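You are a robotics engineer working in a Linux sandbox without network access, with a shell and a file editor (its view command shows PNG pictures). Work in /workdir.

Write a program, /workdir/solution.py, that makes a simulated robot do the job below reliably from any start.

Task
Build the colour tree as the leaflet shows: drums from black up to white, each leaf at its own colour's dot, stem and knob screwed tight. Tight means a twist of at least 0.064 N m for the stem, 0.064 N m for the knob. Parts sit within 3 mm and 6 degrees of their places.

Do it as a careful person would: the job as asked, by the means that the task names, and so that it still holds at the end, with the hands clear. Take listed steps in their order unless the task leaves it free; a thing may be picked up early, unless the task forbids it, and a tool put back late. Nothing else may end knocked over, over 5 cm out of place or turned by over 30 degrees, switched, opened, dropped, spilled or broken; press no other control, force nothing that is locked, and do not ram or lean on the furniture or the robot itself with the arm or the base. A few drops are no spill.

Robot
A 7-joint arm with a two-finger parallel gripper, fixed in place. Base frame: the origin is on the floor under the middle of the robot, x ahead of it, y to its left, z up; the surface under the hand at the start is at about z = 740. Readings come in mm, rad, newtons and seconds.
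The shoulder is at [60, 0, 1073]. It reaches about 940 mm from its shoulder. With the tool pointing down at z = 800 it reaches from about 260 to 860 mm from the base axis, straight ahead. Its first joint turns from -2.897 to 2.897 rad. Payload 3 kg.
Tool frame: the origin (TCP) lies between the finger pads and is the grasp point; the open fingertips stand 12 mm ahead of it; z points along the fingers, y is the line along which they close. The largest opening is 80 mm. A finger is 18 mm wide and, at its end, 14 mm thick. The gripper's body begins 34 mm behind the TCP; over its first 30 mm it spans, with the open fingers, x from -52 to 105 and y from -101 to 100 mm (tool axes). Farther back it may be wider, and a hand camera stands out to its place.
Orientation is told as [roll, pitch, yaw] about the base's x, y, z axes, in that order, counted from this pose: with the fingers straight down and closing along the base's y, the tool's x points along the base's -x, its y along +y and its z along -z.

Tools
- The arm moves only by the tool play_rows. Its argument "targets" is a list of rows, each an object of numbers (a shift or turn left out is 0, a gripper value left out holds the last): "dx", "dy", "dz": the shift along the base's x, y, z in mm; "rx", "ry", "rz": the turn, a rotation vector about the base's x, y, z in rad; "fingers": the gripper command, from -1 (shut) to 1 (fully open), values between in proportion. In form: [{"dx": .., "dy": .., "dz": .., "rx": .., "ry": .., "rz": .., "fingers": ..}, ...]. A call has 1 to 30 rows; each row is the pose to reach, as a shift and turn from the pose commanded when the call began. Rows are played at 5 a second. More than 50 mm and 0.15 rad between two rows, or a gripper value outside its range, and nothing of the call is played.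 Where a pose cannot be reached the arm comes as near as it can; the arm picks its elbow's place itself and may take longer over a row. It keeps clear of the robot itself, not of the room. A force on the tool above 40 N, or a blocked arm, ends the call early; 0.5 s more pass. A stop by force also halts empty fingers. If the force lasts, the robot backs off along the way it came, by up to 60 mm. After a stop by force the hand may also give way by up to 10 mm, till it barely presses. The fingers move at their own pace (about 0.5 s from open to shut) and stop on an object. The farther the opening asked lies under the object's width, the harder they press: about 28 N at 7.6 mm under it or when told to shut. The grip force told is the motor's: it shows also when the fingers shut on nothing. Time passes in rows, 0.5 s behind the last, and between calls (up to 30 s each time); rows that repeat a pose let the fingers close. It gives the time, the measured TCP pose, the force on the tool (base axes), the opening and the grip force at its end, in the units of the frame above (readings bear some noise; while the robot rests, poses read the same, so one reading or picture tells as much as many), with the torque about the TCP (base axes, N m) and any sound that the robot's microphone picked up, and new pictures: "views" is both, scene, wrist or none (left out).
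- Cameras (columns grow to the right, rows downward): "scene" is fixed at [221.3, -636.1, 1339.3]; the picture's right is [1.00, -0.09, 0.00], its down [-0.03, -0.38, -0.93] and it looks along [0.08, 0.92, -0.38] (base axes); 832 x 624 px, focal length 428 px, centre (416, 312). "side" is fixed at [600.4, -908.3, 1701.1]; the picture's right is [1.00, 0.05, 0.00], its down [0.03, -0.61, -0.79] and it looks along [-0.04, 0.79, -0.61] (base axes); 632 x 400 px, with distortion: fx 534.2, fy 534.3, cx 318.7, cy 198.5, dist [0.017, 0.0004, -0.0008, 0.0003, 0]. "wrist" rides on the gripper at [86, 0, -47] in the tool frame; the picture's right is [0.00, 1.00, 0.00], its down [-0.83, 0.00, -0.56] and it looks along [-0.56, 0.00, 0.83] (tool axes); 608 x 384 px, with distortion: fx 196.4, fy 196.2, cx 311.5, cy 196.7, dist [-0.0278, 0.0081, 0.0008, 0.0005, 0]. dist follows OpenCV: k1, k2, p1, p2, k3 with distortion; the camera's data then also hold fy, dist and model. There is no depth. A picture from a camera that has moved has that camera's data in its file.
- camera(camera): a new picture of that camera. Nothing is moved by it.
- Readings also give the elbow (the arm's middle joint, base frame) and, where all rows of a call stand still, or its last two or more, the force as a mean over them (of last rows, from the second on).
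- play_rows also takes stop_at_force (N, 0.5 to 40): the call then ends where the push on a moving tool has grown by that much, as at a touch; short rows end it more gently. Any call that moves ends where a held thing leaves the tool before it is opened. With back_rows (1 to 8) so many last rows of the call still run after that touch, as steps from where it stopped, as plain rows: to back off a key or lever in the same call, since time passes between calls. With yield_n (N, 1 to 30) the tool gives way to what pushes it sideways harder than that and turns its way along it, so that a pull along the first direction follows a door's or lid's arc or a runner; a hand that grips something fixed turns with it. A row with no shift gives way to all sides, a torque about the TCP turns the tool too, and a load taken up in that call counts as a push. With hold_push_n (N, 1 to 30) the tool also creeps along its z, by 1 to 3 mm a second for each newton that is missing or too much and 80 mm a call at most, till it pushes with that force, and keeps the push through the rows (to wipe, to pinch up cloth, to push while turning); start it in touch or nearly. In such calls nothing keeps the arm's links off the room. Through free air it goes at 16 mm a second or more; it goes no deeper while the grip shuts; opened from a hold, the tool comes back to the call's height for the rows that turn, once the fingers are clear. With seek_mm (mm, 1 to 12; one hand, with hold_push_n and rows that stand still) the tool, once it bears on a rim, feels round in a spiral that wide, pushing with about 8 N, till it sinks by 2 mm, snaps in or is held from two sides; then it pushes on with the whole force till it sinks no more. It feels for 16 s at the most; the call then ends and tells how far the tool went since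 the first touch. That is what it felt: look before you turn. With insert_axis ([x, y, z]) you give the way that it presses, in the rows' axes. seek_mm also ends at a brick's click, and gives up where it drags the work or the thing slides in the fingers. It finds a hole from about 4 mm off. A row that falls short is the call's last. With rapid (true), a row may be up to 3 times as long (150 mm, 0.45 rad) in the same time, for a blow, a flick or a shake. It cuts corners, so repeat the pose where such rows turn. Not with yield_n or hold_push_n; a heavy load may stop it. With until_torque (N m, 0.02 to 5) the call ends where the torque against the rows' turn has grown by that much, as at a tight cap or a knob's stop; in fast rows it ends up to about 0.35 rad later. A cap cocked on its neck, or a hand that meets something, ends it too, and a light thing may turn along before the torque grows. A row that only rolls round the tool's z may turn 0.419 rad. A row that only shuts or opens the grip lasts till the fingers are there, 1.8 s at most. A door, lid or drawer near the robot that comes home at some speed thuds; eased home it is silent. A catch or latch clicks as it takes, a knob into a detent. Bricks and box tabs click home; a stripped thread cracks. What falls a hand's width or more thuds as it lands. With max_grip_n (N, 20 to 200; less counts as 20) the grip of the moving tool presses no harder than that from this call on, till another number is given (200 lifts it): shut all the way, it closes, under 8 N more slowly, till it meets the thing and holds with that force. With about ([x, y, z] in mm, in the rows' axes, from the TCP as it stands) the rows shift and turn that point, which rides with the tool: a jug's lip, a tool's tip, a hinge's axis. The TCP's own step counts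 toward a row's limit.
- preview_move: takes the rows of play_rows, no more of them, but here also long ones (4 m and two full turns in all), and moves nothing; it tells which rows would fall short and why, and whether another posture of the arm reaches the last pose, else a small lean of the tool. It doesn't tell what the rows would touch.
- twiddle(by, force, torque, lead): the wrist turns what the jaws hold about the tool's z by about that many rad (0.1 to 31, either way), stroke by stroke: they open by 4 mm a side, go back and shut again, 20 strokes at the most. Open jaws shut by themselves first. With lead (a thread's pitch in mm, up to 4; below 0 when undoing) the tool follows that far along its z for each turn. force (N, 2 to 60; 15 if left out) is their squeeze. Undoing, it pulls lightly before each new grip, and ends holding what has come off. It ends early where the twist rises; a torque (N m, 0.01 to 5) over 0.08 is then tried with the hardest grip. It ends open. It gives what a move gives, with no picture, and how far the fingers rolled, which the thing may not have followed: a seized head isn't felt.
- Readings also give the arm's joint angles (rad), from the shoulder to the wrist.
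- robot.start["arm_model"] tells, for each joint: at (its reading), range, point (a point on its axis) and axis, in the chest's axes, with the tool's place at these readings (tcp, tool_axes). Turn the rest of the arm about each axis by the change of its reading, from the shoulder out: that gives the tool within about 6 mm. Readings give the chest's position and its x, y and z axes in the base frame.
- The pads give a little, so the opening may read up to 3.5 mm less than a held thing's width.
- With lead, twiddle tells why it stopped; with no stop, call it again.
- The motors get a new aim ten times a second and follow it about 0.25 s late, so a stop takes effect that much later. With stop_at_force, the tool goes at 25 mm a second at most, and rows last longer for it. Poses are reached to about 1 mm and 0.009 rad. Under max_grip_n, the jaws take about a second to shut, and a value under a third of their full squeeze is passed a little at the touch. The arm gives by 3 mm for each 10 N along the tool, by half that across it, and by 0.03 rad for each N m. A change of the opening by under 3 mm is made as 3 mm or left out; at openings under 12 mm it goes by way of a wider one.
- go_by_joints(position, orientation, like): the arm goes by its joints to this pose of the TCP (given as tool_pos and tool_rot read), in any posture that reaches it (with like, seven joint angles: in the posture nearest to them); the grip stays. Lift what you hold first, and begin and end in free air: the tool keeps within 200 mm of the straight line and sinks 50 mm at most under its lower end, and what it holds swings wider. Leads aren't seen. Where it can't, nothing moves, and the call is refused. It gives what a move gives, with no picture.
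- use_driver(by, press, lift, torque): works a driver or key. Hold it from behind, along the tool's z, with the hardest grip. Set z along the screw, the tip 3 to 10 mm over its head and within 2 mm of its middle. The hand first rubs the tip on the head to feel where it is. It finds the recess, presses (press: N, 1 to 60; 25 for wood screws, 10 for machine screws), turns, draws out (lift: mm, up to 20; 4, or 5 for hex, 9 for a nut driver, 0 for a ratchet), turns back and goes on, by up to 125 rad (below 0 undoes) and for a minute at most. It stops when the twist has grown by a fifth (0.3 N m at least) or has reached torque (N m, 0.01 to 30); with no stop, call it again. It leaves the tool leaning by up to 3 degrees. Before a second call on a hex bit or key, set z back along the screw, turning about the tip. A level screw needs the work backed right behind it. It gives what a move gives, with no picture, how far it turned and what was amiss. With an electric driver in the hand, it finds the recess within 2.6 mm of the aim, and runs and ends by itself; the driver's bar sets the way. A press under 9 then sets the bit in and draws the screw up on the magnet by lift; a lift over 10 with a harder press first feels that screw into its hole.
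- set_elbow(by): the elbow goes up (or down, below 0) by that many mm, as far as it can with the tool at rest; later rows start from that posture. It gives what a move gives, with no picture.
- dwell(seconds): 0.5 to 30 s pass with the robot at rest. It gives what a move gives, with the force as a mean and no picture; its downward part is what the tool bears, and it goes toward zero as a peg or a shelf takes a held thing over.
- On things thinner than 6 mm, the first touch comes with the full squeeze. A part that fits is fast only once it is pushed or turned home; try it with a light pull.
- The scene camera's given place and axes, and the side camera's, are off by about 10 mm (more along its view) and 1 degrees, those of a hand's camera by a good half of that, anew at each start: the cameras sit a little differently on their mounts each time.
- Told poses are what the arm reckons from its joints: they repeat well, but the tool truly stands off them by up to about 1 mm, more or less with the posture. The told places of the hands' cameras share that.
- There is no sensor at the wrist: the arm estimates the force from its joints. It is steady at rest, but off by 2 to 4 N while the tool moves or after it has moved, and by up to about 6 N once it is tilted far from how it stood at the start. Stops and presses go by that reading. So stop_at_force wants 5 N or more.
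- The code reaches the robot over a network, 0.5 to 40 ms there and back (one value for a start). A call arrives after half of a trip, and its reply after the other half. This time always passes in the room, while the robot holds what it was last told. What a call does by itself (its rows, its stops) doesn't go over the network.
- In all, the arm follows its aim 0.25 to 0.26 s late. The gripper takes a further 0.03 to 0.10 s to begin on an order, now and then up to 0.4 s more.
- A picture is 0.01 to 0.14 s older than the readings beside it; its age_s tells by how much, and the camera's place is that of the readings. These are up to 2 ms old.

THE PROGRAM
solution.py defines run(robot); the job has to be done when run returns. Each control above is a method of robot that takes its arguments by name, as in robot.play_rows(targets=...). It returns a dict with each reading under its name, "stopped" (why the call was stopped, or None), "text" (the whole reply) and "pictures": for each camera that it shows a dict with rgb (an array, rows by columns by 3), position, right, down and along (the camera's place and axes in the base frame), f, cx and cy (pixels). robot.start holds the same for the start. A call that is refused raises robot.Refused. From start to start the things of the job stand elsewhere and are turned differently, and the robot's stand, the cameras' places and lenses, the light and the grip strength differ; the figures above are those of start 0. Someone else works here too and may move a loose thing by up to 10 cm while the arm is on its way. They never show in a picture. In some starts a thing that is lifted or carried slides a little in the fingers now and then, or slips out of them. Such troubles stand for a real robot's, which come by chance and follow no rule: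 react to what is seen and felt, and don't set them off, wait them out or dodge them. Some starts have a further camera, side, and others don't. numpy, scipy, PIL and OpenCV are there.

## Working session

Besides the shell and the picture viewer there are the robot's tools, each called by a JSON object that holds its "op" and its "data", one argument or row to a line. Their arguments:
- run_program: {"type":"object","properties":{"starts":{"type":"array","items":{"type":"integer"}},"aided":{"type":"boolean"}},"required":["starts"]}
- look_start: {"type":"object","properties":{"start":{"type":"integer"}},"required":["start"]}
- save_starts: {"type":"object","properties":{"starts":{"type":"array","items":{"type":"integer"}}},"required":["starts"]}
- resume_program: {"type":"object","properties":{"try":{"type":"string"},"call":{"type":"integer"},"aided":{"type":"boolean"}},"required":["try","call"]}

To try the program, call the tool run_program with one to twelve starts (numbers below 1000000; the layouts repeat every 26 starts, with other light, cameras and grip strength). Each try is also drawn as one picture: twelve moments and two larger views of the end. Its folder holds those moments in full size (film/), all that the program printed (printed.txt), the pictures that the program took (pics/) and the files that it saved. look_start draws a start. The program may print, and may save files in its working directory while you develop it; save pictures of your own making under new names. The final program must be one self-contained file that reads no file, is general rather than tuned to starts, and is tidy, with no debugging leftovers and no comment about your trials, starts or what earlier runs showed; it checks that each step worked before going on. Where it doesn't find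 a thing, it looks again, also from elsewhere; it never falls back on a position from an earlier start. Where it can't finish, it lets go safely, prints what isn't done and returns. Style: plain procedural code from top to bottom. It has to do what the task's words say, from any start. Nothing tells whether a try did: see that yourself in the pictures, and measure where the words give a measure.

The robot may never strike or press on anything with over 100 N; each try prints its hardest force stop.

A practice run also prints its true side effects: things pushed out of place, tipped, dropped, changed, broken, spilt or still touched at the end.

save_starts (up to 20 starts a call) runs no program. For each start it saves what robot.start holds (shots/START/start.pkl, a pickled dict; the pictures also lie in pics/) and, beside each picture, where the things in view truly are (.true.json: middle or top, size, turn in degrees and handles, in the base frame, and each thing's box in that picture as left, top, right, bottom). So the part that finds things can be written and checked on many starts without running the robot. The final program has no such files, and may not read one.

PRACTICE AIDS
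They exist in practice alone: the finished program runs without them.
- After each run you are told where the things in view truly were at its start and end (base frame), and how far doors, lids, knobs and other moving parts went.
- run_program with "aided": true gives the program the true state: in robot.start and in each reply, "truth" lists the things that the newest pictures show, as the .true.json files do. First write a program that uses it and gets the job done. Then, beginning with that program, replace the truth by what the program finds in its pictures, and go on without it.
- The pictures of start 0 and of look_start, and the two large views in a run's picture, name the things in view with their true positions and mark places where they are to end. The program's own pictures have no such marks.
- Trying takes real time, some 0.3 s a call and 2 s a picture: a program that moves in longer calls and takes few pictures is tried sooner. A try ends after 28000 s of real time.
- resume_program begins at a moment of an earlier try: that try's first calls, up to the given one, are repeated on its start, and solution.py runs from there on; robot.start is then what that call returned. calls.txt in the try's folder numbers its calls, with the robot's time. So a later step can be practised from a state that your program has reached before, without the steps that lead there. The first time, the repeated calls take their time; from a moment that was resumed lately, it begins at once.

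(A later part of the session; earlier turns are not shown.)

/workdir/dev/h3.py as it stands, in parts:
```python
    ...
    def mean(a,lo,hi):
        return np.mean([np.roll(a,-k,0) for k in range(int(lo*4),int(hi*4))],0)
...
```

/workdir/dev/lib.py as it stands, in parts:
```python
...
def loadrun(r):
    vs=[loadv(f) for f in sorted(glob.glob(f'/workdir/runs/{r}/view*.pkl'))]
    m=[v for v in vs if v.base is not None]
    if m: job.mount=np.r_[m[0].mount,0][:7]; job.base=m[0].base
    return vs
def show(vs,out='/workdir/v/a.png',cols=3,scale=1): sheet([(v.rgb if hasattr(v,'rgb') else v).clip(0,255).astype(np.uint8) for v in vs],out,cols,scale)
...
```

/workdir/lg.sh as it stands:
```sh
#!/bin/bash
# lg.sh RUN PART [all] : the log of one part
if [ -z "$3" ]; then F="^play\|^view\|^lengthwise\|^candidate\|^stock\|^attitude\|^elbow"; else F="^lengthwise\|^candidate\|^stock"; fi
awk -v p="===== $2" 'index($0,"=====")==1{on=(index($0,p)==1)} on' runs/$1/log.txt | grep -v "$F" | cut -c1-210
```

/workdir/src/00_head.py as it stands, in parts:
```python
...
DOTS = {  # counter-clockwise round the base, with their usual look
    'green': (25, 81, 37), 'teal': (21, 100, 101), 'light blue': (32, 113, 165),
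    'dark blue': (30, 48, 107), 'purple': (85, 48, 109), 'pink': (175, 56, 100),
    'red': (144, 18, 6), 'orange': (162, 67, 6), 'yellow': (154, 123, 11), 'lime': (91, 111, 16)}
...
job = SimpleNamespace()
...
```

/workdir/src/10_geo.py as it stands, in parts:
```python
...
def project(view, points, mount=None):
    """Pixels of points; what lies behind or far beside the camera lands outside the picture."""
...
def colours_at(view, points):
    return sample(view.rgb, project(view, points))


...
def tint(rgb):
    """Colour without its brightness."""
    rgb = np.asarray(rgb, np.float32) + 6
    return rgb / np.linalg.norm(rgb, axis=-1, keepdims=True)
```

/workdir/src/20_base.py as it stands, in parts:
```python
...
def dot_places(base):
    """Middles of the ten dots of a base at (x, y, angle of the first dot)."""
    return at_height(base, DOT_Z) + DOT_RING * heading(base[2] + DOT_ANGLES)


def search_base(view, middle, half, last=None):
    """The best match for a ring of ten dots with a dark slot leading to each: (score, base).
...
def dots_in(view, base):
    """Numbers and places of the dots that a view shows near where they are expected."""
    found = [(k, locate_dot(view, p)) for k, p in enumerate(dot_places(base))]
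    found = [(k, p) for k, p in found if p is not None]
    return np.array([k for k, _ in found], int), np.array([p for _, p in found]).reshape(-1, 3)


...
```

{"op": "run_program", "data": {
  "starts": [102,103,104,105,106,107,108,109],
  "aided": true
}}

```text
start 102: the program ran to its end; ended at 1900 s after 926 calls; force stops 0; side effects: none; picture: runs/043_start102/film.png
truly, at the start (base frame, mm): red colour leaf middle [831.0, 118.0, 813.0], turned -117.0 degrees; orange colour leaf middle [505.0, 492.0, 813.0], turned -135.0 degrees; yellow colour leaf middle [898.0, 84.0, 813.0], turned -117.0 degrees; lime colour leaf middle [586.0, 411.0, 813.0], turned -135.0 degrees; green colour leaf middle [478.0, 519.0, 813.0], turned -135.0 degrees; teal colour leaf middle [868.0, 109.0, 813.0], turned -117.0 degrees; light blue colour leaf middle [559.0, 438.0, 813.0], turned -135.0 degrees; dark blue colour leaf middle [932.0, 66.0, 813.0], turned -117.0 degrees; purple colour leaf middle [797.0, 136.0, 813.0], turned -117.0 degrees; pink colour leaf middle [532.0, 465.0, 813.0], turned -135.0 degrees; black drum middle [629.0, 42.0, 752.0], turned 69.0 degrees; dark grey drum middle [427.0, 253.0, 752.0], turned 5.0 degrees; mid grey drum middle [274.0, 357.0, 752.0], turned -97.0 degrees; pale grey drum middle [713.0, 5.0, 752.0], turned 85.0 degrees; white drum middle [418.0, 356.0, 752.0], turned 60.0 degrees; crown disc middle [875.0, -130.0, 747.0], turned 146.0 degrees
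truly, at the end (base frame, mm): red colour leaf middle [619.0, 195.0, 817.0], turned -135.0 degrees; orange colour leaf middle [654.0, 176.0, 817.0], turned -99.0 degrees; yellow colour leaf middle [693.0, 182.0, 817.0], turned -63.0 degrees; lime colour leaf middle [722.0, 210.0, 817.0], turned -27.0 degrees; green colour leaf middle [728.0, 249.0, 817.0], turned 9.0 degrees; teal colour leaf middle [705.0, 280.0, 817.0], turned 45.0 degrees; light blue colour leaf middle [675.0, 304.0, 817.0], turned 81.0 degrees; dark blue colour leaf middle [636.0, 298.0, 817.0], turned 117.0 degrees; purple colour leaf middle [607.0, 269.0, 817.0], turned 153.0 degrees; pink colour leaf middle [601.0, 230.0, 817.0], turned -171.0 degrees; black drum middle [664.0, 239.0, 776.0], turned 87.0 degrees; dark grey drum middle [664.0, 239.0, 800.0], turned -9.0 degrees; mid grey drum middle [664.0, 239.0, 824.0], turned -137.0 degrees; pale grey drum middle [664.0, 240.0, 848.0], turned 106.0 degrees; white drum middle [664.0, 240.0, 872.0], turned 37.0 degrees; crown disc middle [875.0, -130.0, 747.0], turned 146.0 degrees
all ok

start 103: the program ran to its end; ended at 1573 s after 694 calls; force stops 0; side effects: tree leaf8 on the floor; picture: runs/043_start103/film.png
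truly, at the start (base frame, mm): red colour leaf middle [665.0, -335.0, 813.0], turned -171.0 degrees; orange colour leaf middle [609.0, 140.0, 813.0], turned 150.0 degrees; yellow colour leaf middle [677.0, -410.0, 813.0], turned -171.0 degrees; lime colour leaf middle [552.0, 42.0, 813.0], turned 150.0 degrees; green colour leaf middle [628.0, 173.0, 813.0], turned 150.0 degrees; teal colour leaf middle [680.0, -371.0, 813.0], turned -171.0 degrees; light blue colour leaf middle [571.0, 75.0, 813.0], turned 150.0 degrees; dark blue colour leaf middle [684.0, -447.0, 813.0], turned -171.0 degrees; purple colour leaf middle [659.0, -297.0, 813.0], turned -171.0 degrees; pink colour leaf middle [590.0, 108.0, 813.0], turned 150.0 degrees; black drum middle [500.0, -389.0, 752.0], turned -153.0 degrees; dark grey drum middle [412.0, -9.0, 752.0], turned -174.0 degrees; mid grey drum middle [474.0, 270.0, 752.0], turned 4.0 degrees; pale grey drum middle [569.0, -305.0, 752.0], turned -40.0 degrees; white drum middle [414.0, 114.0, 752.0], turned 108.0 degrees; crown disc middle [416.0, -374.0, 747.0], turned 92.0 degrees
truly, at the end (base frame, mm): red colour leaf middle [553.0, -559.0, 742.0], turned -180.0 degrees; orange colour leaf middle [609.0, 140.0, 813.0], turned 150.0 degrees; yellow colour leaf middle [678.0, -411.0, 813.0], turned -171.0 degrees; lime colour leaf middle [607.0, -212.0, 817.0], turned -72.0 degrees; green colour leaf middle [640.0, -189.0, 817.0], turned -36.0 degrees; teal colour leaf middle [644.0, -150.0, 817.0], turned 0.0 degrees; light blue colour leaf middle [641.0, -112.0, 817.0], turned 36.0 degrees; dark blue colour leaf middle [608.0, -89.0, 817.0], turned 72.0 degrees; purple colour leaf middle [199.0, -585.0, 2.0], turned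 150.0 degrees; pink colour leaf middle [590.0, 108.0, 813.0], turned 150.0 degrees; black drum middle [588.0, -150.0, 776.0], turned -127.0 degrees; dark grey drum middle [587.0, -150.0, 800.0], turned 173.0 degrees; mid grey drum middle [588.0, -151.0, 824.0], turned -43.0 degrees; pale grey drum middle [587.0, -150.0, 848.0], turned 4.0 degrees; white drum middle [587.0, -150.0, 872.0], turned 75.0 degrees; crown disc middle [416.0, -374.0, 747.0], turned 92.0 degrees
purple FAILED the purple leaf was not found

start 104: the program crashed; ended at 491 s after 210 calls; force stops 0; side effects: none; picture: runs/043_start104/film.png
truly, at the start (base frame, mm): red colour leaf middle [773.0, 121.0, 813.0], turned -143.0 degrees; orange colour leaf middle [426.0, 558.0, 813.0], turned -152.0 degrees; yellow colour leaf middle [819.0, 60.0, 813.0], turned -143.0 degrees; lime colour leaf middle [480.0, 458.0, 813.0], turned -152.0 degrees; green colour leaf middle [408.0, 592.0, 813.0], turned -152.0 degrees; teal colour leaf middle [803.0, 95.0, 813.0], turned -143.0 degrees; light blue colour leaf middle [462.0, 491.0, 813.0], turned -152.0 degrees; dark blue colour leaf middle [842.0, 30.0, 813.0], turned -143.0 degrees; purple colour leaf middle [750.0, 151.0, 813.0], turned -143.0 degrees; pink colour leaf middle [444.0, 525.0, 813.0], turned -152.0 degrees; black drum middle [708.0, 22.0, 752.0], turned 30.0 degrees; dark grey drum middle [358.0, 266.0, 752.0], turned 98.0 degrees; mid grey drum middle [198.0, 544.0, 752.0], turned 73.0 degrees; pale grey drum middle [604.0, 108.0, 752.0], turned -38.0 degrees; white drum middle [214.0, 369.0, 752.0], turned -86.0 degrees; crown disc middle [930.0, -105.0, 747.0], turned 153.0 degrees
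truly, at the end (base frame, mm): red colour leaf middle [773.0, 121.0, 813.0], turned -143.0 degrees; orange colour leaf middle [426.0, 558.0, 813.0], turned -152.0 degrees; yellow colour leaf middle [819.0, 60.0, 813.0], turned -143.0 degrees; lime colour leaf middle [480.0, 458.0, 813.0], turned -152.0 degrees; green colour leaf middle [408.0, 592.0, 813.0], turned -152.0 degrees; teal colour leaf middle [803.0, 95.0, 813.0], turned -143.0 degrees; light blue colour leaf middle [462.0, 491.0, 813.0], turned -152.0 degrees; dark blue colour leaf middle [842.0, 30.0, 813.0], turned -143.0 degrees; purple colour leaf middle [750.0, 151.0, 813.0], turned -143.0 degrees; pink colour leaf middle [444.0, 525.0, 813.0], turned -152.0 degrees; black drum middle [708.0, 22.0, 752.0], turned 30.0 degrees; dark grey drum middle [358.0, 266.0, 752.0], turned 98.0 degrees; mid grey drum middle [198.0, 544.0, 752.0], turned 73.0 degrees; pale grey drum middle [604.0, 108.0, 752.0], turned -38.0 degrees; white drum middle [214.0, 369.0, 752.0], turned -86.0 degrees; crown disc middle [930.0, -105.0, 747.0], turned 153.0 degrees
Traceback (most recent call last):
  File "solution.py", line 2141, in run
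    for name in ['stem',*DRUMS]: install(name)
                                 ~~~~~~~^^^^^^
  File "solution.py", line 2027, in install
    if fit(name):
       ~~~^^^^^^
  File "solution.py", line 1210, in fit_stem
    pick_round('stem')
    ~~~~~~~~~~^^^^^^^^
  File "solution.py", line 1097, in pick_round
    raise Stuck(f'the {name} could not be picked up')
<run_path>.Stuck: the stem could not be picked up

start 105: the program ran to its end; ended at 1750 s after 878 calls; force stops 0; side effects: none; picture: runs/043_start105/film.png
truly, at the start (base frame, mm): red colour leaf middle [751.0, 128.0, 813.0], turned -120.0 degrees; orange colour leaf middle [463.0, 595.0, 813.0], turned -137.0 degrees; yellow colour leaf middle [816.0, 90.0, 813.0], turned -120.0 degrees; lime colour leaf middle [541.0, 512.0, 813.0], turned -137.0 degrees; green colour leaf middle [437.0, 623.0, 813.0], turned -137.0 degrees; teal colour leaf middle [788.0, 116.0, 813.0], turned -120.0 degrees; light blue colour leaf middle [515.0, 539.0, 813.0], turned -137.0 degrees; dark blue colour leaf middle [849.0, 70.0, 813.0], turned -120.0 degrees; purple colour leaf middle [718.0, 147.0, 813.0], turned -120.0 degrees; pink colour leaf middle [489.0, 567.0, 813.0], turned -137.0 degrees; black drum middle [670.0, 61.0, 752.0], turned -51.0 degrees; dark grey drum middle [416.0, 413.0, 752.0], turned -11.0 degrees; mid grey drum middle [295.0, 448.0, 752.0], turned 116.0 degrees; pale grey drum middle [589.0, 16.0, 752.0], turned 132.0 degrees; white drum middle [308.0, 307.0, 752.0], turned -84.0 degrees; crown disc middle [500.0, 154.0, 747.0], turned 136.0 degrees
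truly, at the end (base frame, mm): red colour leaf middle [544.0, 263.0, 817.0], turned -136.0 degrees; orange colour leaf middle [580.0, 245.0, 817.0], turned -100.0 degrees; yellow colour leaf middle [620.0, 250.0, 817.0], turned -64.0 degrees; lime colour leaf middle [649.0, 279.0, 817.0], turned -28.0 degrees; green colour leaf middle [656.0, 318.0, 817.0], turned 8.0 degrees; teal colour leaf middle [632.0, 348.0, 817.0], turned 44.0 degrees; light blue colour leaf middle [602.0, 373.0, 817.0], turned 80.0 degrees; dark blue colour leaf middle [562.0, 367.0, 817.0], turned 116.0 degrees; purple colour leaf middle [533.0, 339.0, 817.0], turned 152.0 degrees; pink colour leaf middle [527.0, 299.0, 817.0], turned -172.0 degrees; black drum middle [591.0, 308.0, 776.0], turned -19.0 degrees; dark grey drum middle [591.0, 308.0, 800.0], turned -31.0 degrees; mid grey drum middle [591.0, 308.0, 824.0], turned 85.0 degrees; pale grey drum middle [592.0, 309.0, 848.0], turned 161.0 degrees; white drum middle [591.0, 308.0, 872.0], turned -105.0 degrees; crown disc middle [500.0, 154.0, 747.0], turned 136.0 degrees
all ok

start 106: the program crashed; ended at 514 s after 181 calls; force stops 0; side effects: tree drum1 on the floor; picture: runs/043_start106/film.png
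truly, at the start (base frame, mm): red colour leaf middle [716.0, 222.0, 813.0], turned -150.0 degrees; orange colour leaf middle [262.0, 461.0, 813.0], turned -133.0 degrees; yellow colour leaf middle [754.0, 156.0, 813.0], turned -150.0 degrees; lime colour leaf middle [346.0, 383.0, 813.0], turned -133.0 degrees; green colour leaf middle [234.0, 487.0, 813.0], turned -133.0 degrees; teal colour leaf middle [742.0, 193.0, 813.0], turned -150.0 degrees; light blue colour leaf middle [318.0, 409.0, 813.0], turned -133.0 degrees; dark blue colour leaf middle [773.0, 123.0, 813.0], turned -150.0 degrees; purple colour leaf middle [697.0, 254.0, 813.0], turned -150.0 degrees; pink colour leaf middle [290.0, 435.0, 813.0], turned -133.0 degrees; black drum middle [511.0, 37.0, 752.0], turned -38.0 degrees; dark grey drum middle [321.0, 177.0, 752.0], turned 140.0 degrees; mid grey drum middle [117.0, 377.0, 752.0], turned -70.0 degrees; pale grey drum middle [631.0, 122.0, 752.0], turned -35.0 degrees; white drum middle [236.0, 348.0, 752.0], turned -178.0 degrees; crown disc middle [798.0, -126.0, 747.0], turned 60.0 degrees
truly, at the end (base frame, mm): red colour leaf middle [716.0, 222.0, 813.0], turned -150.0 degrees; orange colour leaf middle [262.0, 461.0, 813.0], turned -133.0 degrees; yellow colour leaf middle [754.0, 156.0, 813.0], turned -150.0 degrees; lime colour leaf middle [346.0, 383.0, 813.0], turned -133.0 degrees; green colour leaf middle [234.0, 487.0, 813.0], turned -133.0 degrees; teal colour leaf middle [742.0, 193.0, 813.0], turned -150.0 degrees; light blue colour leaf middle [318.0, 409.0, 813.0], turned -133.0 degrees; dark blue colour leaf middle [773.0, 123.0, 813.0], turned -150.0 degrees; purple colour leaf middle [697.0, 254.0, 813.0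], turned -150.0 degrees; pink colour leaf middle [290.0, 435.0, 813.0], turned -133.0 degrees; black drum middle [484.0, 277.0, 776.0], turned -10.0 degrees; dark grey drum middle [496.0, 153.0, 19.0], turned -159.0 degrees; mid grey drum middle [117.0, 377.0, 752.0], turned -70.0 degrees; pale grey drum middle [631.0, 122.0, 752.0], turned -35.0 degrees; white drum middle [236.0, 348.0, 752.0], turned -178.0 degrees; crown disc middle [798.0, -126.0, 747.0], turned 60.0 degrees
Traceback (most recent call last):
  File "solution.py", line 2141, in run
    for name in ['stem',*DRUMS]: install(name)
                                 ~~~~~~~^^^^^^
  File "solution.py", line 2027, in install
    if fit(name):
       ~~~^^^^^^
  File "solution.py", line 1243, in fit_on_stem
    pick_round(name)
    ~~~~~~~~~~^^^^^^
  File "solution.py", line 1074, in pick_round
    recover_round(name)
    ~~~~~~~~~~~~~^^^^^^
  File "solution.py", line 1376, in recover_round
    raise Stuck(f'the {name} was not found')
<run_path>.Stuck: the dark grey drum was not found

start 107: the program crashed; ended at 87 s after 40 calls; force stops 0; side effects: none; picture: runs/043_start107/film.png
truly, at the start (base frame, mm): red colour leaf middle [738.0, 218.0, 813.0], turned -168.0 degrees; orange colour leaf middle [325.0, 528.0, 813.0], turned -145.0 degrees; yellow colour leaf middle [754.0, 143.0, 813.0], turned -168.0 degrees; lime colour leaf middle [390.0, 434.0, 813.0], turned -145.0 degrees; green colour leaf middle [303.0, 559.0, 813.0], turned -145.0 degrees; teal colour leaf middle [754.0, 182.0, 813.0], turned -168.0 degrees; light blue colour leaf middle [368.0, 465.0, 813.0], turned -145.0 degrees; dark blue colour leaf middle [761.0, 106.0, 813.0], turned -168.0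 degrees; purple colour leaf middle [731.0, 255.0, 813.0], turned -168.0 degrees; pink colour leaf middle [347.0, 496.0, 813.0], turned -145.0 degrees; black drum middle [680.0, 56.0, 752.0], turned 91.0 degrees; dark grey drum middle [360.0, 264.0, 752.0], turned -29.0 degrees; mid grey drum middle [132.0, 454.0, 752.0], turned 118.0 degrees; pale grey drum middle [549.0, 35.0, 752.0], turned -178.0 degrees; white drum middle [296.0, 375.0, 752.0], turned -100.0 degrees; crown disc middle [782.0, -124.0, 747.0], turned 23.0 degrees
truly, at the end (base frame, mm): red colour leaf middle [738.0, 218.0, 813.0], turned -168.0 degrees; orange colour leaf middle [325.0, 528.0, 813.0], turned -145.0 degrees; yellow colour leaf middle [754.0, 143.0, 813.0], turned -168.0 degrees; lime colour leaf middle [390.0, 434.0, 813.0], turned -145.0 degrees; green colour leaf middle [303.0, 559.0, 813.0], turned -145.0 degrees; teal colour leaf middle [754.0, 182.0, 813.0], turned -168.0 degrees; light blue colour leaf middle [368.0, 465.0, 813.0], turned -145.0 degrees; dark blue colour leaf middle [761.0, 106.0, 813.0], turned -168.0 degrees; purple colour leaf middle [731.0, 255.0, 813.0], turned -168.0 degrees; pink colour leaf middle [347.0, 496.0, 813.0], turned -145.0 degrees; black drum middle [680.0, 56.0, 752.0], turned 91.0 degrees; dark grey drum middle [360.0, 264.0, 752.0], turned -29.0 degrees; mid grey drum middle [132.0, 454.0, 752.0], turned 118.0 degrees; pale grey drum middle [549.0, 35.0, 752.0], turned -178.0 degrees; white drum middle [296.0, 375.0, 752.0], turned -100.0 degrees; crown disc middle [782.0, -124.0, 747.0], turned 23.0 degrees
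Traceback (most recent call last):
  File "solution.py", line 2140, in run
    take_stock(find_base())
               ~~~~~~~~~^^
  File "solution.py", line 537, in find_base
    raise Stuck('the base was not found')
<run_path>.Stuck: the base was not found

start 108: the program crashed; ended at 1587 s after 747 calls; force stops 0; side effects: tree leaf2 is still touched; picture: runs/043_start108/film.png
truly, at the start (base frame, mm): red colour leaf middle [703.0, 142.0, 813.0], turned -118.0 degrees; orange colour leaf middle [355.0, 472.0, 813.0], turned -141.0 degrees; yellow colour leaf middle [770.0, 107.0, 813.0], turned -117.0 degrees; lime colour leaf middle [427.0, 384.0, 813.0], turned -141.0 degrees; green colour leaf middle [331.0, 502.0, 813.0], turned -141.0 degrees; teal colour leaf middle [741.0, 132.0, 813.0], turned -118.0 degrees; light blue colour leaf middle [403.0, 413.0, 813.0], turned -141.0 degrees; dark blue colour leaf middle [804.0, 89.0, 813.0], turned -118.0 degrees; purple colour leaf middle [669.0, 159.0, 813.0], turned -118.0 degrees; pink colour leaf middle [379.0, 443.0, 813.0], turned -141.0 degrees; black drum middle [550.0, -26.0, 752.0], turned -173.0 degrees; dark grey drum middle [290.0, 326.0, 752.0], turned -131.0 degrees; mid grey drum middle [225.0, 350.0, 752.0], turned -33.0 degrees; pale grey drum middle [474.0, 28.0, 752.0], turned -138.0 degrees; white drum middle [317.0, 178.0, 752.0], turned 76.0 degrees; crown disc middle [681.0, -156.0, 747.0], turned -158.0 degrees
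truly, at the end (base frame, mm): red colour leaf middle [702.0, 142.0, 813.0], turned -117.0 degrees; orange colour leaf middle [359.0, 477.0, 822.0], turned -141.0 degrees; yellow colour leaf middle [811.0, 186.0, 1036.0], turned 57.0 degrees; lime colour leaf middle [581.0, 205.0, 817.0], turned -29.0 degrees; green colour leaf middle [588.0, 245.0, 817.0], turned 7.0 degrees; teal colour leaf middle [566.0, 276.0, 817.0], turned 43.0 degrees; light blue colour leaf middle [537.0, 300.0, 817.0], turned 79.0 degrees; dark blue colour leaf middle [497.0, 297.0, 817.0], turned 115.0 degrees; purple colour leaf middle [468.0, 269.0, 817.0], turned 151.0 degrees; pink colour leaf middle [379.0, 442.0, 813.0], turned -140.0 degrees; black drum middle [524.0, 238.0, 776.0], turned -141.0 degrees; dark grey drum middle [524.0, 237.0, 800.0], turned -122.0 degrees; mid grey drum middle [524.0, 237.0, 824.0], turned -70.0 degrees; pale grey drum middle [524.0, 237.0, 848.0], turned -114.0 degrees; white drum middle [524.0, 237.0, 872.0], turned 69.0 degrees; crown disc middle [681.0, -156.0, 747.0], turned -158.0 degrees
Traceback (most recent call last):
  File "solution.py", line 2144, in run
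    try: plant_leaves(); print('all ok')
         ~~~~~~~~~~~~^^
  File "solution.py", line 2047, in plant_leaves
    install(name)
    ~~~~~~~^^^^^^
  File "solution.py", line 2027, in install
    if fit(name):
       ~~~^^^^^^
  File "solution.py", line 1609, in fit_leaf_in_base
    pick_leaf(name)
    ~~~~~~~~~^^^^^^
  File "solution.py", line 1528, in pick_leaf
    recover_leaf(name)
    ~~~~~~~~~~~~^^^^^^
  File "solution.py", line 1997, in recover_leaf
    pose = lay_leaf_down(name)
  File "solution.py", line 1872, in lay_leaf_down
    if not travel(p + 35 * UP, attitude_of(tool)) and not move(p + 6 * UP, step=5, stop_at_force=8):
           ~~~~~~^^^^^^^^^^^^^^^^^^^^^^^^^^^^^^^^
  File "solution.py", line 355, in travel
    stopped = stopped or move(at_height(p, max(p[2], clear)), attitude, far=True)
                         ~~~~^^^^^^^^^^^^^^^^^^^^^^^^^^^^^^^^^^^^^^^^^^^^^^^^^^^^
  File "solution.py", line 317, in move
    stopped = play(poses + poses[-1:] * rest, **options)
  File "solution.py", line 284, in play
    stopped = note(job.robot.play_rows(targets=rows, **options))
                   ~~~~~~~~~~~~~~~~~~~^^^^^^^^^^^^^^^^^^^^^^^^^
Refused: row 1 steps farther than a row can; nothing moved

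start 109: the program ran to its end; ended at 2246 s after 1131 calls; force stops 1, the hardest at 40 N; side effects: none; picture: runs/043_start109/film.png
truly, at the start (base frame, mm): red colour leaf middle [731.0, 231.0, 813.0], turned -162.0 degrees; orange colour leaf middle [407.0, 591.0, 813.0], turned -160.0 degrees; yellow colour leaf middle [754.0, 159.0, 813.0], turned -162.0 degrees; lime colour leaf middle [447.0, 484.0, 813.0], turned -160.0 degrees; green colour leaf middle [394.0, 626.0, 813.0], turned -160.0 degrees; teal colour leaf middle [750.0, 197.0, 813.0], turned -162.0 degrees; light blue colour leaf middle [434.0, 520.0, 813.0], turned -160.0 degrees; dark blue colour leaf middle [765.0, 122.0, 813.0], turned -162.0 degrees; purple colour leaf middle [719.0, 267.0, 813.0], turned -162.0 degrees; pink colour leaf middle [421.0, 555.0, 813.0], turned -160.0 degrees; black drum middle [626.0, 60.0, 752.0], turned 68.0 degrees; dark grey drum middle [394.0, 257.0, 752.0], turned -56.0 degrees; mid grey drum middle [185.0, 457.0, 752.0], turned -148.0 degrees; pale grey drum middle [489.0, 159.0, 752.0], turned -176.0 degrees; white drum middle [316.0, 384.0, 752.0], turned -127.0 degrees; crown disc middle [705.0, -39.0, 747.0], turned 4.0 degrees
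truly, at the end (base frame, mm): red colour leaf middle [512.0, 300.0, 817.0], turned -135.0 degrees; orange colour leaf middle [548.0, 282.0, 817.0], turned -99.0 degrees; yellow colour leaf middle [587.0, 289.0, 817.0], turned -63.0 degrees; lime colour leaf middle [616.0, 317.0, 817.0], turned -27.0 degrees; green colour leaf middle [622.0, 357.0, 817.0], turned 9.0 degrees; teal colour leaf middle [598.0, 386.0, 817.0], turned 45.0 degrees; light blue colour leaf middle [568.0, 411.0, 817.0], turned 81.0 degrees; dark blue colour leaf middle [528.0, 404.0, 817.0], turned 118.0 degrees; purple colour leaf middle [500.0, 376.0, 817.0], turned 153.0 degrees; pink colour leaf middle [494.0, 336.0, 817.0], turned -171.0 degrees; black drum middle [558.0, 346.0, 776.0], turned 94.0 degrees; dark grey drum middle [558.0, 346.0, 800.0], turned -58.0 degrees; mid grey drum middle [558.0, 346.0, 824.0], turned 171.0 degrees; pale grey drum middle [558.0, 346.0, 848.0], turned -158.0 degrees; white drum middle [558.0, 346.0, 872.0], turned -153.0 degrees; crown disc middle [705.0, -39.0, 747.0], turned 4.0 degrees
solution.py:1858: RuntimeWarning: invalid value encountered in arccos
  slant = max(0, np.arccos(-pointing[2]) - steepest)
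all ok
```

```bash
cd /workdir && grep -v "^play\|^elbow\|^true" runs/043_start107/log.txt | cut -c1-200; echo; grep -v "^play\|^elbow\|^true\|^view" runs/043_start104/log.txt | cut -c1-160 | head -50
```

```text
view 1
view 2
view 3
view 4
view 5
view 6
view 7
view 8
view 9
view 10
view 11
short ['joint angles: [1.267, -1.543, 0.143, 2.995, 0.288, 1.834, 0.801]', "out of reach, approached as far as the arm can: row 10 (row 10: the arm would meet the robot's body; short by 30.0 mm and 0.
short ['joint angles: [1.267, -1.539, 0.145, 2.993, 0.288, 1.834, 0.799]', "out of reach, approached as far as the arm can: row 1 (row 1: the arm would meet the robot's body; short by 20.0 mm and 0.07
short ['joint angles: [1.267, -1.539, 0.145, 2.993, 0.288, 1.834, 0.799]', "out of reach, approached as far as the arm can: row 1 (row 1: the arm would meet the robot's body; short by 10.0 mm and 0.03
short ['joint angles: [1.267, -1.539, 0.145, 2.993, 0.288, 1.834, 0.799]', "out of reach, approached as far as the arm can: row 1 (row 1: the arm would meet the robot's body; short by 5.0 mm and 0.017
short ['joint angles: [1.649, -1.611, 0.094, 2.922, 0.173, 1.855, 1.171]', "out of reach, approached as far as the arm can: row 11 (row 11: the arm would meet the robot's body; short by 39.0 mm and 0.
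short ['joint angles: [1.649, -1.609, 0.094, 2.92, 0.173, 1.857, 1.169]', "out of reach, approached as far as the arm can: row 1 (row 1: the arm would meet the robot's body; short by 19.0 mm and 0.07 
short ['joint angles: [1.649, -1.609, 0.094, 2.92, 0.173, 1.855, 1.169]', "out of reach, approached as far as the arm can: row 1 (row 1: the arm would meet the robot's body; short by 10.0 mm and 0.035
short ['joint angles: [1.649, -1.613, 0.094, 2.922, 0.171, 1.861, 1.169]', "out of reach, approached as far as the arm can: row 1 (row 1: the arm would meet the robot's body; short by 4.0 mm and 0.017
view 12

calibration [559.108 275.828   0.158  -2.377  -1.751  12.267   0.001   0.001   0.008   0.062] 0.054 [10, 10, 10, 10, 10, 10]
candidate drum 0.644 [604.408 108.528 740.   ] 1.307
candidate drum 0.643 [213.408 369.428 740.   ] 1.538
candidate drum 0.542 [708.908  22.028 740.   ] 0.32
candidate drum 0.532 [358.108 265.928 740.   ] 0.562
candidate knob 0.513 [720.308 -63.572 740.   ] 0.332
candidate drum 0.451 [198.108 544.228 740.   ] 1.064
candidate holder 0.293 [335.108 453.828 740.   ] 1.466
candidate crown 0.231 [ 929.408 -103.872  740.   ] 0.449
stock {'black drum': array([708.90812937,  22.02840576, 740.        ]), 'dark grey drum': array([358.10812937, 265.92840576, 740.        ]), 'mid grey drum': ar
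===== stem 64.5
attitude [1.419 0.    0.   ] 30.0 114.055
sight stem [335.308 456.228 740.   ] [0.2 2.4 0. ] 0.407
sight stem [335.808 457.328 740.   ] [0.5 1.1 0. ] 0.368
held stem [  1.18   -0.    136.897] 11.3
attitude [0.9 0.  0. ] 30.0 120.435
attitude [1.421 0.    0.   ] 30.0 114.491
sight stem [335.408 455.528 740.   ] [-0.4 -1.8  0. ] 0.444
sight stem [335.208 453.028 740.   ] [-0.2 -2.5  0. ] 0.358
held stem [ -0.448   0.    137.099] 0.0
candidate drum 0.706 [213.708 369.528 740.   ] 1.543
candidate drum 0.632 [604.208 108.728 740.   ] 1.306
candidate drum 0.542 [708.608  22.028 740.   ] 0.322
candidate drum 0.514 [358.008 266.028 740.   ] 0.565
candidate knob 0.514 [720.108 -63.472 740.   ] 0.316
candidate drum 0.434 [198.208 544.228 740.   ] 1.054
candidate holder 0.281 [335.408 453.828 740.   ] 1.479
candidate crown 0.263 [ 929.608 -104.072  740.   ] 0.443
stock {'black drum': array([708.60812937,  22.02840576, 740.        ]), 'dark grey drum': array([358.00812937, 266.02840576, 740.        ]), 'mid grey drum': ar
attitude [1.418 0.    0.   ] 30.0 114.075
sight stem [335.608 455.628 740.   ] [0.2 1.8 0. ] 0.418
sight stem [335.408 454.228 740.   ] [-0.2 -1.4  0. ] 0.388
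held stem [ -0.281  -0.    136.799] 0.0
candidate drum 0.719 [213.508 369.528 740.   ] 1.526
candidate drum 0.647 [604.208 108.828 740.   ] 1.317
candidate drum 0.552 [708.808  22.228 740.   ] 0.323
candidate knob 0.528 [720.108 -63.472 740.   ] 0.331
candidate drum 0.527 [358.108 266.128 740.   ] 0.577
candidate drum 0.443 [198.208 544.128 740.   ] 1.06
candidate holder 0.281 [335.308 453.828 740.   ] 1.119
candidate crown 0.265 [ 929.508 -104.472  740.   ] 0.461
stock {'black drum': array([708.80812937,  22.22840576, 740.        ]), 'dark grey drum': array([358.10812937, 266.12840576, 740.        ]), 'mid grey drum': ar
attitude [1.418 0.    0.   ] 30.0 114.068
sight stem [335.708 455.428 740.   ] [0.4 1.6 0. ] 0.439
sight stem [335.408 453.428 740.   ] [-0.3 -2.   0. ] 0.359
held stem [ -0.021  -0.    136.4  ] 0.0
candidate drum 0.706 [213.508 369.528 740.   ] 1.551
candidate drum 0.635 [604.108 108.628 740.   ] 1.316
candidate drum 0.555 [708.708  21.928 740.   ] 0.33
candidate drum 0.52 [357.808 266.028 740.   ] 0.567
```

```bash
cd /workdir && cat dev/lib.py
```

```text
import sys, glob, pickle, json, os, time
sys.path.insert(0,'/workdir/dev')
import numpy as np
from PIL import Image
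from geo import sheet, truth
np.set_printoptions(suppress=True,precision=3,linewidth=200)
def trace(*a): print(*[np.round(x,3) if isinstance(x,(np.ndarray,float,np.floating)) else x for x in a])
for _f in sorted(glob.glob('/workdir/src/[0-9]*.py')): exec(compile(open(_f).read(),_f,'exec'))
job.mount=np.zeros(7)
def save(im,path='/workdir/v/a.png',g=1.0,k=1):
    im=np.clip(np.asarray(im,float),0,255); im=(255*(im/255)**g).astype(np.uint8)
    if k!=1: im=cv2.resize(im,None,fx=k,fy=k,interpolation=cv2.INTER_CUBIC)
    Image.fromarray(im).save(path)
def loadv(f):
    d=pickle.load(open(f,'rb')); d['rgb']=d['rgb'].astype(np.float32); return SimpleNamespace(**d)
def loadrun(r):
    vs=[loadv(f) for f in sorted(glob.glob(f'/workdir/runs/{r}/view*.pkl'))]
    m=[v for v in vs if v.base is not None]
    if m: job.mount=np.r_[m[0].mount,0][:7]; job.base=m[0].base
    return vs
def show(vs,out='/workdir/v/a.png',cols=3,scale=1): sheet([(v.rgb if hasattr(v,'rgb') else v).clip(0,255).astype(np.uint8) for v in vs],out,cols,scale)
def table_colour(vs):
    ring=at_height(job.base,TABLE)+135*heading(np.arange(90)*np.pi/45)
    job.table_colour=np.median(np.concatenate([colours_at(v,ring)[in_sight(v,ring)] for v in vs[1:6]]),0)
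def truth_of(vs):
    T={}
    for v in vs:
        for t in v.truth or []: T[t['name'].replace(' colour leaf','')]=t
    return T
R10=sorted(r for r in os.listdir('/workdir/runs') if r[:3]=='010')
def setup(r):
    vs=loadrun(r); table_colour(vs)
    dots=np.median([colours_at(v,dot_places(job.base)) for v in vs[:5]],0)
    job.hues=dict(zip(DOTS,hue_and_saturation(dots)[0])); return vs
def true_leaf(t):
    a=np.radians(t['yaw']); return np.array([*(np.array(t['centre'])-heading(a)*t['size'][0]/2)[:2],a])
def overlay(v,name,pose,box=(100,384,230,390),k=3):
    im=cv2.resize((255*(v.rgb/255)**0.7).astype(np.uint8),None,fx=k,fy=k,interpolation=cv2.INTER_CUBIC)
    eye=(camera_pose(v)[0]-pose[0])@pose[1]
    for x,z in leaf_corners(name,eye):
        for y in (-1,1):
            a,b=((project(v,pose[0]+np.array([[x,2*y,z],[x,4*y,z]])@pose[1].T)+0.5)*k-0.5)
            cv2.line(im,tuple((a*16).astype(int)),tuple((b*16).astype(int)),(255,255,255),1,cv2.LINE_AA,4)
    return im[box[0]*k:box[1]*k,box[2]*k:box[3]*k]
```

```bash
cd /workdir && ./lg.sh 043_start104 stem all | head -24 | cut -c1-230; python3 - <<'E'
exec(open('/workdir/dev/lib.py').read())
vs=loadrun('043_start107'); show(vs[:9],'/workdir/v/a.png',3,0.7)
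vs=loadrun('043_start104'); show(vs[15:21],'/workdir/v/b.png',3,0.8)
E
```

```text
===== stem 64.5
attitude [1.419 0.    0.   ] 30.0 114.055
play [335.9 452.7 955. ] [1.417 0.    0.002] err [ 0.792 -1.128  0.   ] F [0.9, 1.6, 0.1] 79.9  t 98.2 q3 0.534
elbow [ 0.974  0.105  0.049  2.262 -0.005  0.78  -0.393] [336.2 452.4 955.1] [1.419 0.004 0.003] 99.8
play [334.3 454.2 955.3] [ 1.419 -0.003  0.003] err [-0.808  0.372  0.3  ] F [0.8, 0.4, -0.1] 79.9  t 101.6 q3 0.052
view 16
sight stem [335.308 456.228 740.   ] [0.2 2.4 0. ] 0.407
play [334.9 456.5 913. ] [ 1.419 -0.005 -0.005] err [-0.408  0.272  0.   ] F [-1.0, 0.7, 0.3] 33.0  t 103.0 q3 0.058
view 17
sight stem [335.808 457.328 740.   ] [0.5 1.1 0. ] 0.368
play [335.2 456.6 902.6] [ 1.419 -0.005 -0.005] err [-0.608 -0.728 -0.4  ] F [0.3, 1.2, 1.1] 22.0  t 103.7 q3 0.058
play [336.1 458.2 876.9] [ 1.419 -0.002  0.004] err [ 0.292  0.872 -0.1  ] F [1.6, 1.8, -0.1] 22.0  t 105.8 q3 0.061
held stem [  1.18   -0.    136.897] 11.3
play [336.  458.6 902. ] [ 1.419 -0.002  0.004] err [-0.1  0.4  0.1] F [0.7, 1.6, -0.7] 11.3  t 108.2 q3 0.068
play [ 336.7  458.8 1034.5] [1.414 0.002 0.   ] err [ 0.7  0.2 -0.5] F [-1.1, 0.2, -0.6] 11.3  t 109.3 q3 0.089
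attitude [0.9 0.  0. ] 30.0 120.435
play [ 560.5  276.1 1034.8] [0.897 0.002 0.005] err [ 0.658 -0.652  0.3  ] F [0.7, 0.6, -0.5] 0.0 stopped in row 7: the held thing left the tool; the commande t 111.4 q3 -0.145
attitude [1.421 0.    0.   ] 30.0 114.491
play [334.6 457.4 954.7] [ 1.422 -0.002 -0.   ] err [-1.208  0.072 -0.3  ] F [1.3, 1.3, -1.6] 0.0  t 113.4 q3 0.141
play [336.2 457.5 954.9] [ 1.422 -0.003  0.002] err [ 0.392  0.172 -0.1  ] F [0.9, 1.6, -1.9] 79.9  t 114.5 q3 0.141
view 18
sight stem [335.408 455.528 740.   ] [-0.4 -1.8  0. ] 0.444
play [335.3 455.2 912.9] [ 1.422 -0.003  0.   ] err [-0.108 -0.328 -0.1  ] F [0.9, 0.8, 0.1] 33.0  t 115.9 q3 0.143
view 19
```

View /workdir/v/a.png

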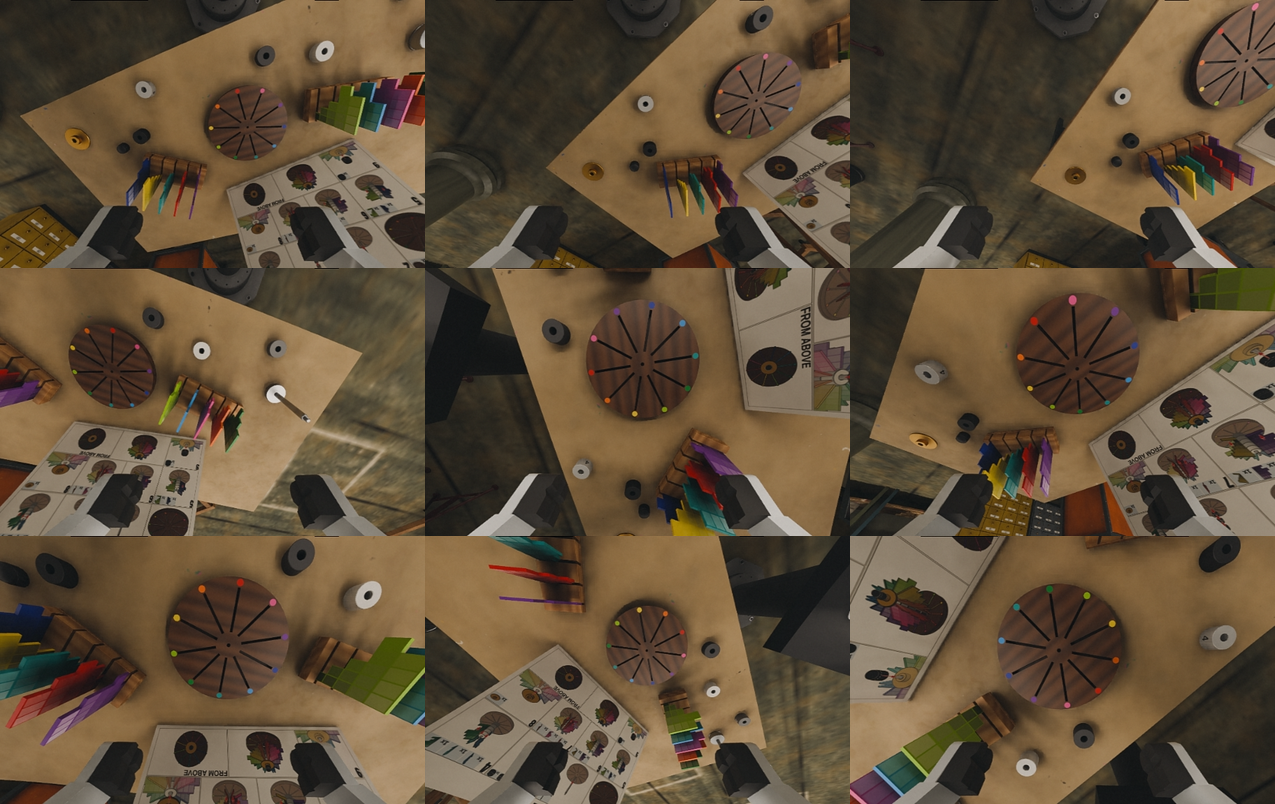

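View /workdir/v/b.png

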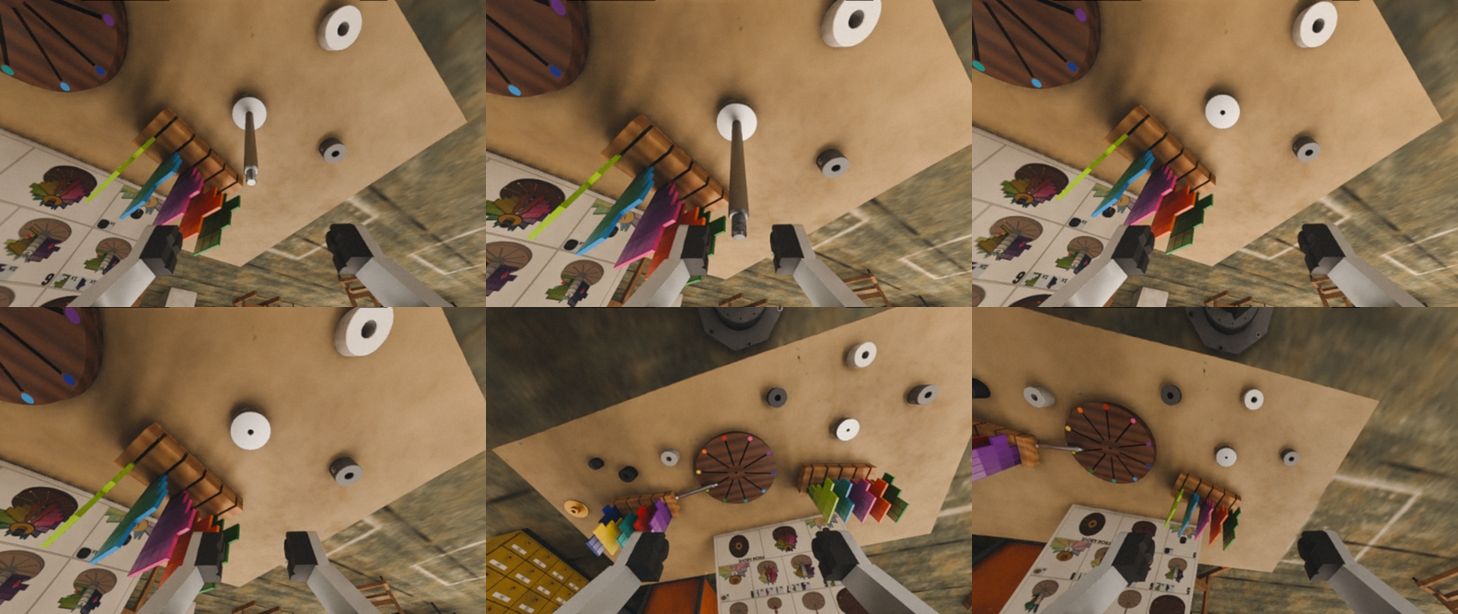

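```bash
cd /workdir && python3 - <<'E'
exec(open('/workdir/dev/lib.py').read())
vs=loadrun('043_start107')
usual=tint(list(DOTS.values()))
for k,v in enumerate(vs[:10]):
    s,b=search_base(v,np.array([530,310,740.]),200)
    f=tint(colours_at(v,dot_places(b)))
    print(k,s,b,np.sum(f*usual,1),np.maximum(np.sum(f*usual,1),0.9).sum(),len(dots_in(v,b)[0]))
print(colours_at(vs[5],dot_places(search_base(vs[5],np.array([530,310,740.]),200)[1])))
E
```

```text
0 3.4149187 [520.    316.      0.175] [0.968 0.945 0.915 0.845 0.938 0.972 0.867 0.975 0.98  0.991] 9.483296 7
1 0.0 [514.    334.      0.175] [0.895 0.899 0.884 0.873 0.952 0.968 0.866 0.954 0.967 0.962] 9.303088 4
2 0.0 [514.    346.      0.803] [0.906 0.846 0.821 0.817 0.944 0.979 0.874 0.935 0.953 0.947] 9.263858 3
3 3.34603 [536.    298.      0.175] [0.967 0.962 0.935 0.915 0.98  0.995 0.945 0.98  0.985 0.992] 9.656314 10
4 0.0 [518.    318.      0.175] [0.851 0.827 0.804 0.828 0.936 0.967 0.871 0.976 0.979 0.946] 9.303181 3
5 0.0 [516.    314.      0.803] [0.909 0.851 0.765 0.857 0.956 0.949 0.861 0.932 0.962 0.955] 9.264075 7
6 0.0 [518.    308.      0.175] [0.862 0.849 0.806 0.833 0.943 0.963 0.838 0.925 0.934 0.915] 9.180391 5
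7 3.363268 [524.    308.      0.175] [0.917 0.924 0.92  0.92  0.973 0.983 0.913 0.974 0.985 0.979] 9.488594 7
8 0.0 [528.    314.      3.316] [0.867 0.833 0.806 0.829 0.952 0.96  0.761 0.846 0.916 0.922] 9.149982 6
9 0.0 [330. 110.   0.] [0.906 0.889 0.873 0.878 0.953 0.94  0.798 0.868 0.936 0.947] 9.182098 0
[[36.699 34.053 27.365]
 [30.108 23.083 21.933]
 [22.277 13.146 10.174]
 [15.744 13.156 11.269]
 [15.906 13.505 12.666]
 [26.135 20.912 17.818]
 [38.879 24.119 17.598]
 [43.086 27.383 18.281]
 [34.734 27.188 13.703]
 [47.28  39.499 23.151]]
```

```bash
cd /workdir && python3 - <<'E'
import glob,re,numpy as np
np.set_printoptions(suppress=True,precision=3,linewidth=200)
M={}
for f in sorted(glob.glob('runs/0[234]*/log.txt')):
    for l in open(f):
        if l.startswith('calibration'):
            a=re.findall(r'\[([^\]]*)\]',l); v=np.array(a[0].split(),float)
            if len(v)>=9: M[int(f.split('start')[1].split('/')[0])]=(v[3:9],a[1])
A=np.array([m[0] for m in M.values()]); print(len(A),A.mean(0),A.std(0),A.min(0),A.max(0))
for s,m in M.items():
    if abs(m[0][2])>9: print(s,m)
E
python3 - <<'E'
exec(open('/workdir/dev/lib.py').read())
vs=loadrun('043_start107')
for dz in (-24,-16,-8,0,8,16,24):
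    job.mount=np.r_[0,0,dz,0,0,0,0.]
    print(dz,[ (round(float(s),1),len(dots_in(v,b)[0])) for v in vs[:9] for s,b in [search_base(v,np.array([530,310,740.]),135)]])
E
```

```text
66 [-0.875  0.828 -2.698 -0.001  0.002 -0.001] [3.319 3.17  7.239 0.007 0.006 0.006] [ -7.495  -5.717 -15.3    -0.018  -0.014  -0.018] [ 6.782  8.032 17.929  0.013  0.017  0.012]
1 (array([-2.534,  0.315, -9.14 , -0.008, -0.01 , -0.013]), '10, 10, 10, 10, 10, 10')
14 (array([-2.066,  6.962, 17.929,  0.013,  0.002, -0.001]), '10, 10, 8, 10, 5, 10')
15 (array([ 1.957,  5.287, -9.857,  0.007,  0.009, -0.001]), '10, 10, 10, 10, 10, 10')
16 (array([ -2.888,  -5.717, -14.021,  -0.009,   0.004,  -0.003]), '10, 10, 10, 10, 9, 10')
22 (array([-6.595, -1.424, 11.799,  0.002,  0.01 ,  0.001]), '10, 10, 10, 10, 10, 10')
25 (array([-1.248,  6.928, 10.524, -0.003,  0.001, -0.007]), '10, 10, 10, 10, 10, 10')
62 (array([  1.809,  -1.344, -14.09 ,   0.001,   0.004,   0.006]), '10, 10, 10, 10, 10, 10')
78 (array([ -6.018,  -2.07 , -14.518,  -0.   ,   0.004,  -0.003]), '10, 10, 10, 10, 7, 10')
80 (array([ -0.696,   2.605, -11.155,  -0.002,   0.008,   0.012]), '10, 10, 10, 10, 10, 10')
82 (array([  2.485,  -1.247, -14.161,   0.002,  -0.001,  -0.   ]), '9, 10, 9, 10, 10, 10')
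84 (array([ 3.892, -0.16 , 14.327, -0.011,  0.001,  0.009]), '9, 10, 10, 10, 8, 10')
88 (array([ -7.495,   8.032, -13.776,   0.013,  -0.   ,  -0.001]), '10, 8, 6, 10, 7, 10')
89 (array([-6.378,  0.478, -9.068,  0.007, -0.   ,  0.002]), '10, 10, 10, 10, 10, 10')
96 (array([ 4.415,  0.2  , 10.495,  0.001,  0.003, -0.01 ]), '10, 10, 10, 10, 10, 10')
99 (array([ -6.694,   0.956, -15.3  ,   0.004,   0.012,  -0.001]), '9, 10, 10, 10, 7, 10')
104 (array([-2.377, -1.751, 12.267,  0.001,  0.001,  0.008]), '10, 10, 10, 10, 10, 10')
109 (array([ -0.264,   3.184, -14.905,   0.001,  -0.009,  -0.   ]), '8, 9, 9, 10, 6, 10')
-24 [(0.0, 9), (0.0, 10), (0.0, 7), (0.0, 7), (0.0, 9), (0.0, 10), (0.0, 10), (0.0, 9), (0.0, 10)]
-16 [(0.0, 9), (0.0, 10), (0.0, 7), (0.0, 6), (0.0, 9), (0.0, 9), (0.0, 9), (0.0, 9), (0.0, 10)]
-8 [(0.0, 9), (0.0, 10), (0.0, 7), (0.0, 6), (0.0, 6), (0.0, 9), (0.0, 7), (0.0, 8), (0.0, 10)]
0 [(3.5, 8), (0.0, 8), (0.0, 3), (3.4, 10), (0.0, 3), (0.0, 5), (0.0, 5), (3.5, 8), (0.0, 6)]
8 [(3.8, 10), (0.0, 10), (0.0, 4), (4.0, 10), (3.4, 6), (3.5, 6), (0.0, 4), (3.9, 10), (0.0, 4)]
16 [(4.1, 10), (4.1, 10), (3.2, 5), (4.0, 10), (4.1, 10), (4.0, 10), (4.1, 10), (4.1, 10), (4.0, 10)]
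24 [(4.0, 10), (4.1, 10), (3.2, 5), (3.9, 10), (4.0, 10), (4.0, 10), (4.0, 10), (4.1, 10), (4.0, 10)]
```

```bash
cd /workdir && python3 - <<'E'
exec(open('/workdir/dev/lib.py').read())
vs=loadrun('043_start104')
def crop(v,p,h=70,k=4):
    u,w=project(v,np.array(p,float)).astype(int); im=np.pad(v.rgb,((200,200),(200,200),(0,0)))[w+200-h:w+200+h,u+200-h:u+200+h]
    return cv2.resize((255*(im/255)**0.7).astype(np.uint8),None,fx=k,fy=k,interpolation=cv2.INTER_CUBIC)
ims=[crop(vs[16],[335,456,830],100,3)]+[crop(vs[i],[660,190,765],50,6) for i in (19,20,22,23,24)]
show(ims,cols=3,scale=0.85)
E
```

```text
(no output)
```

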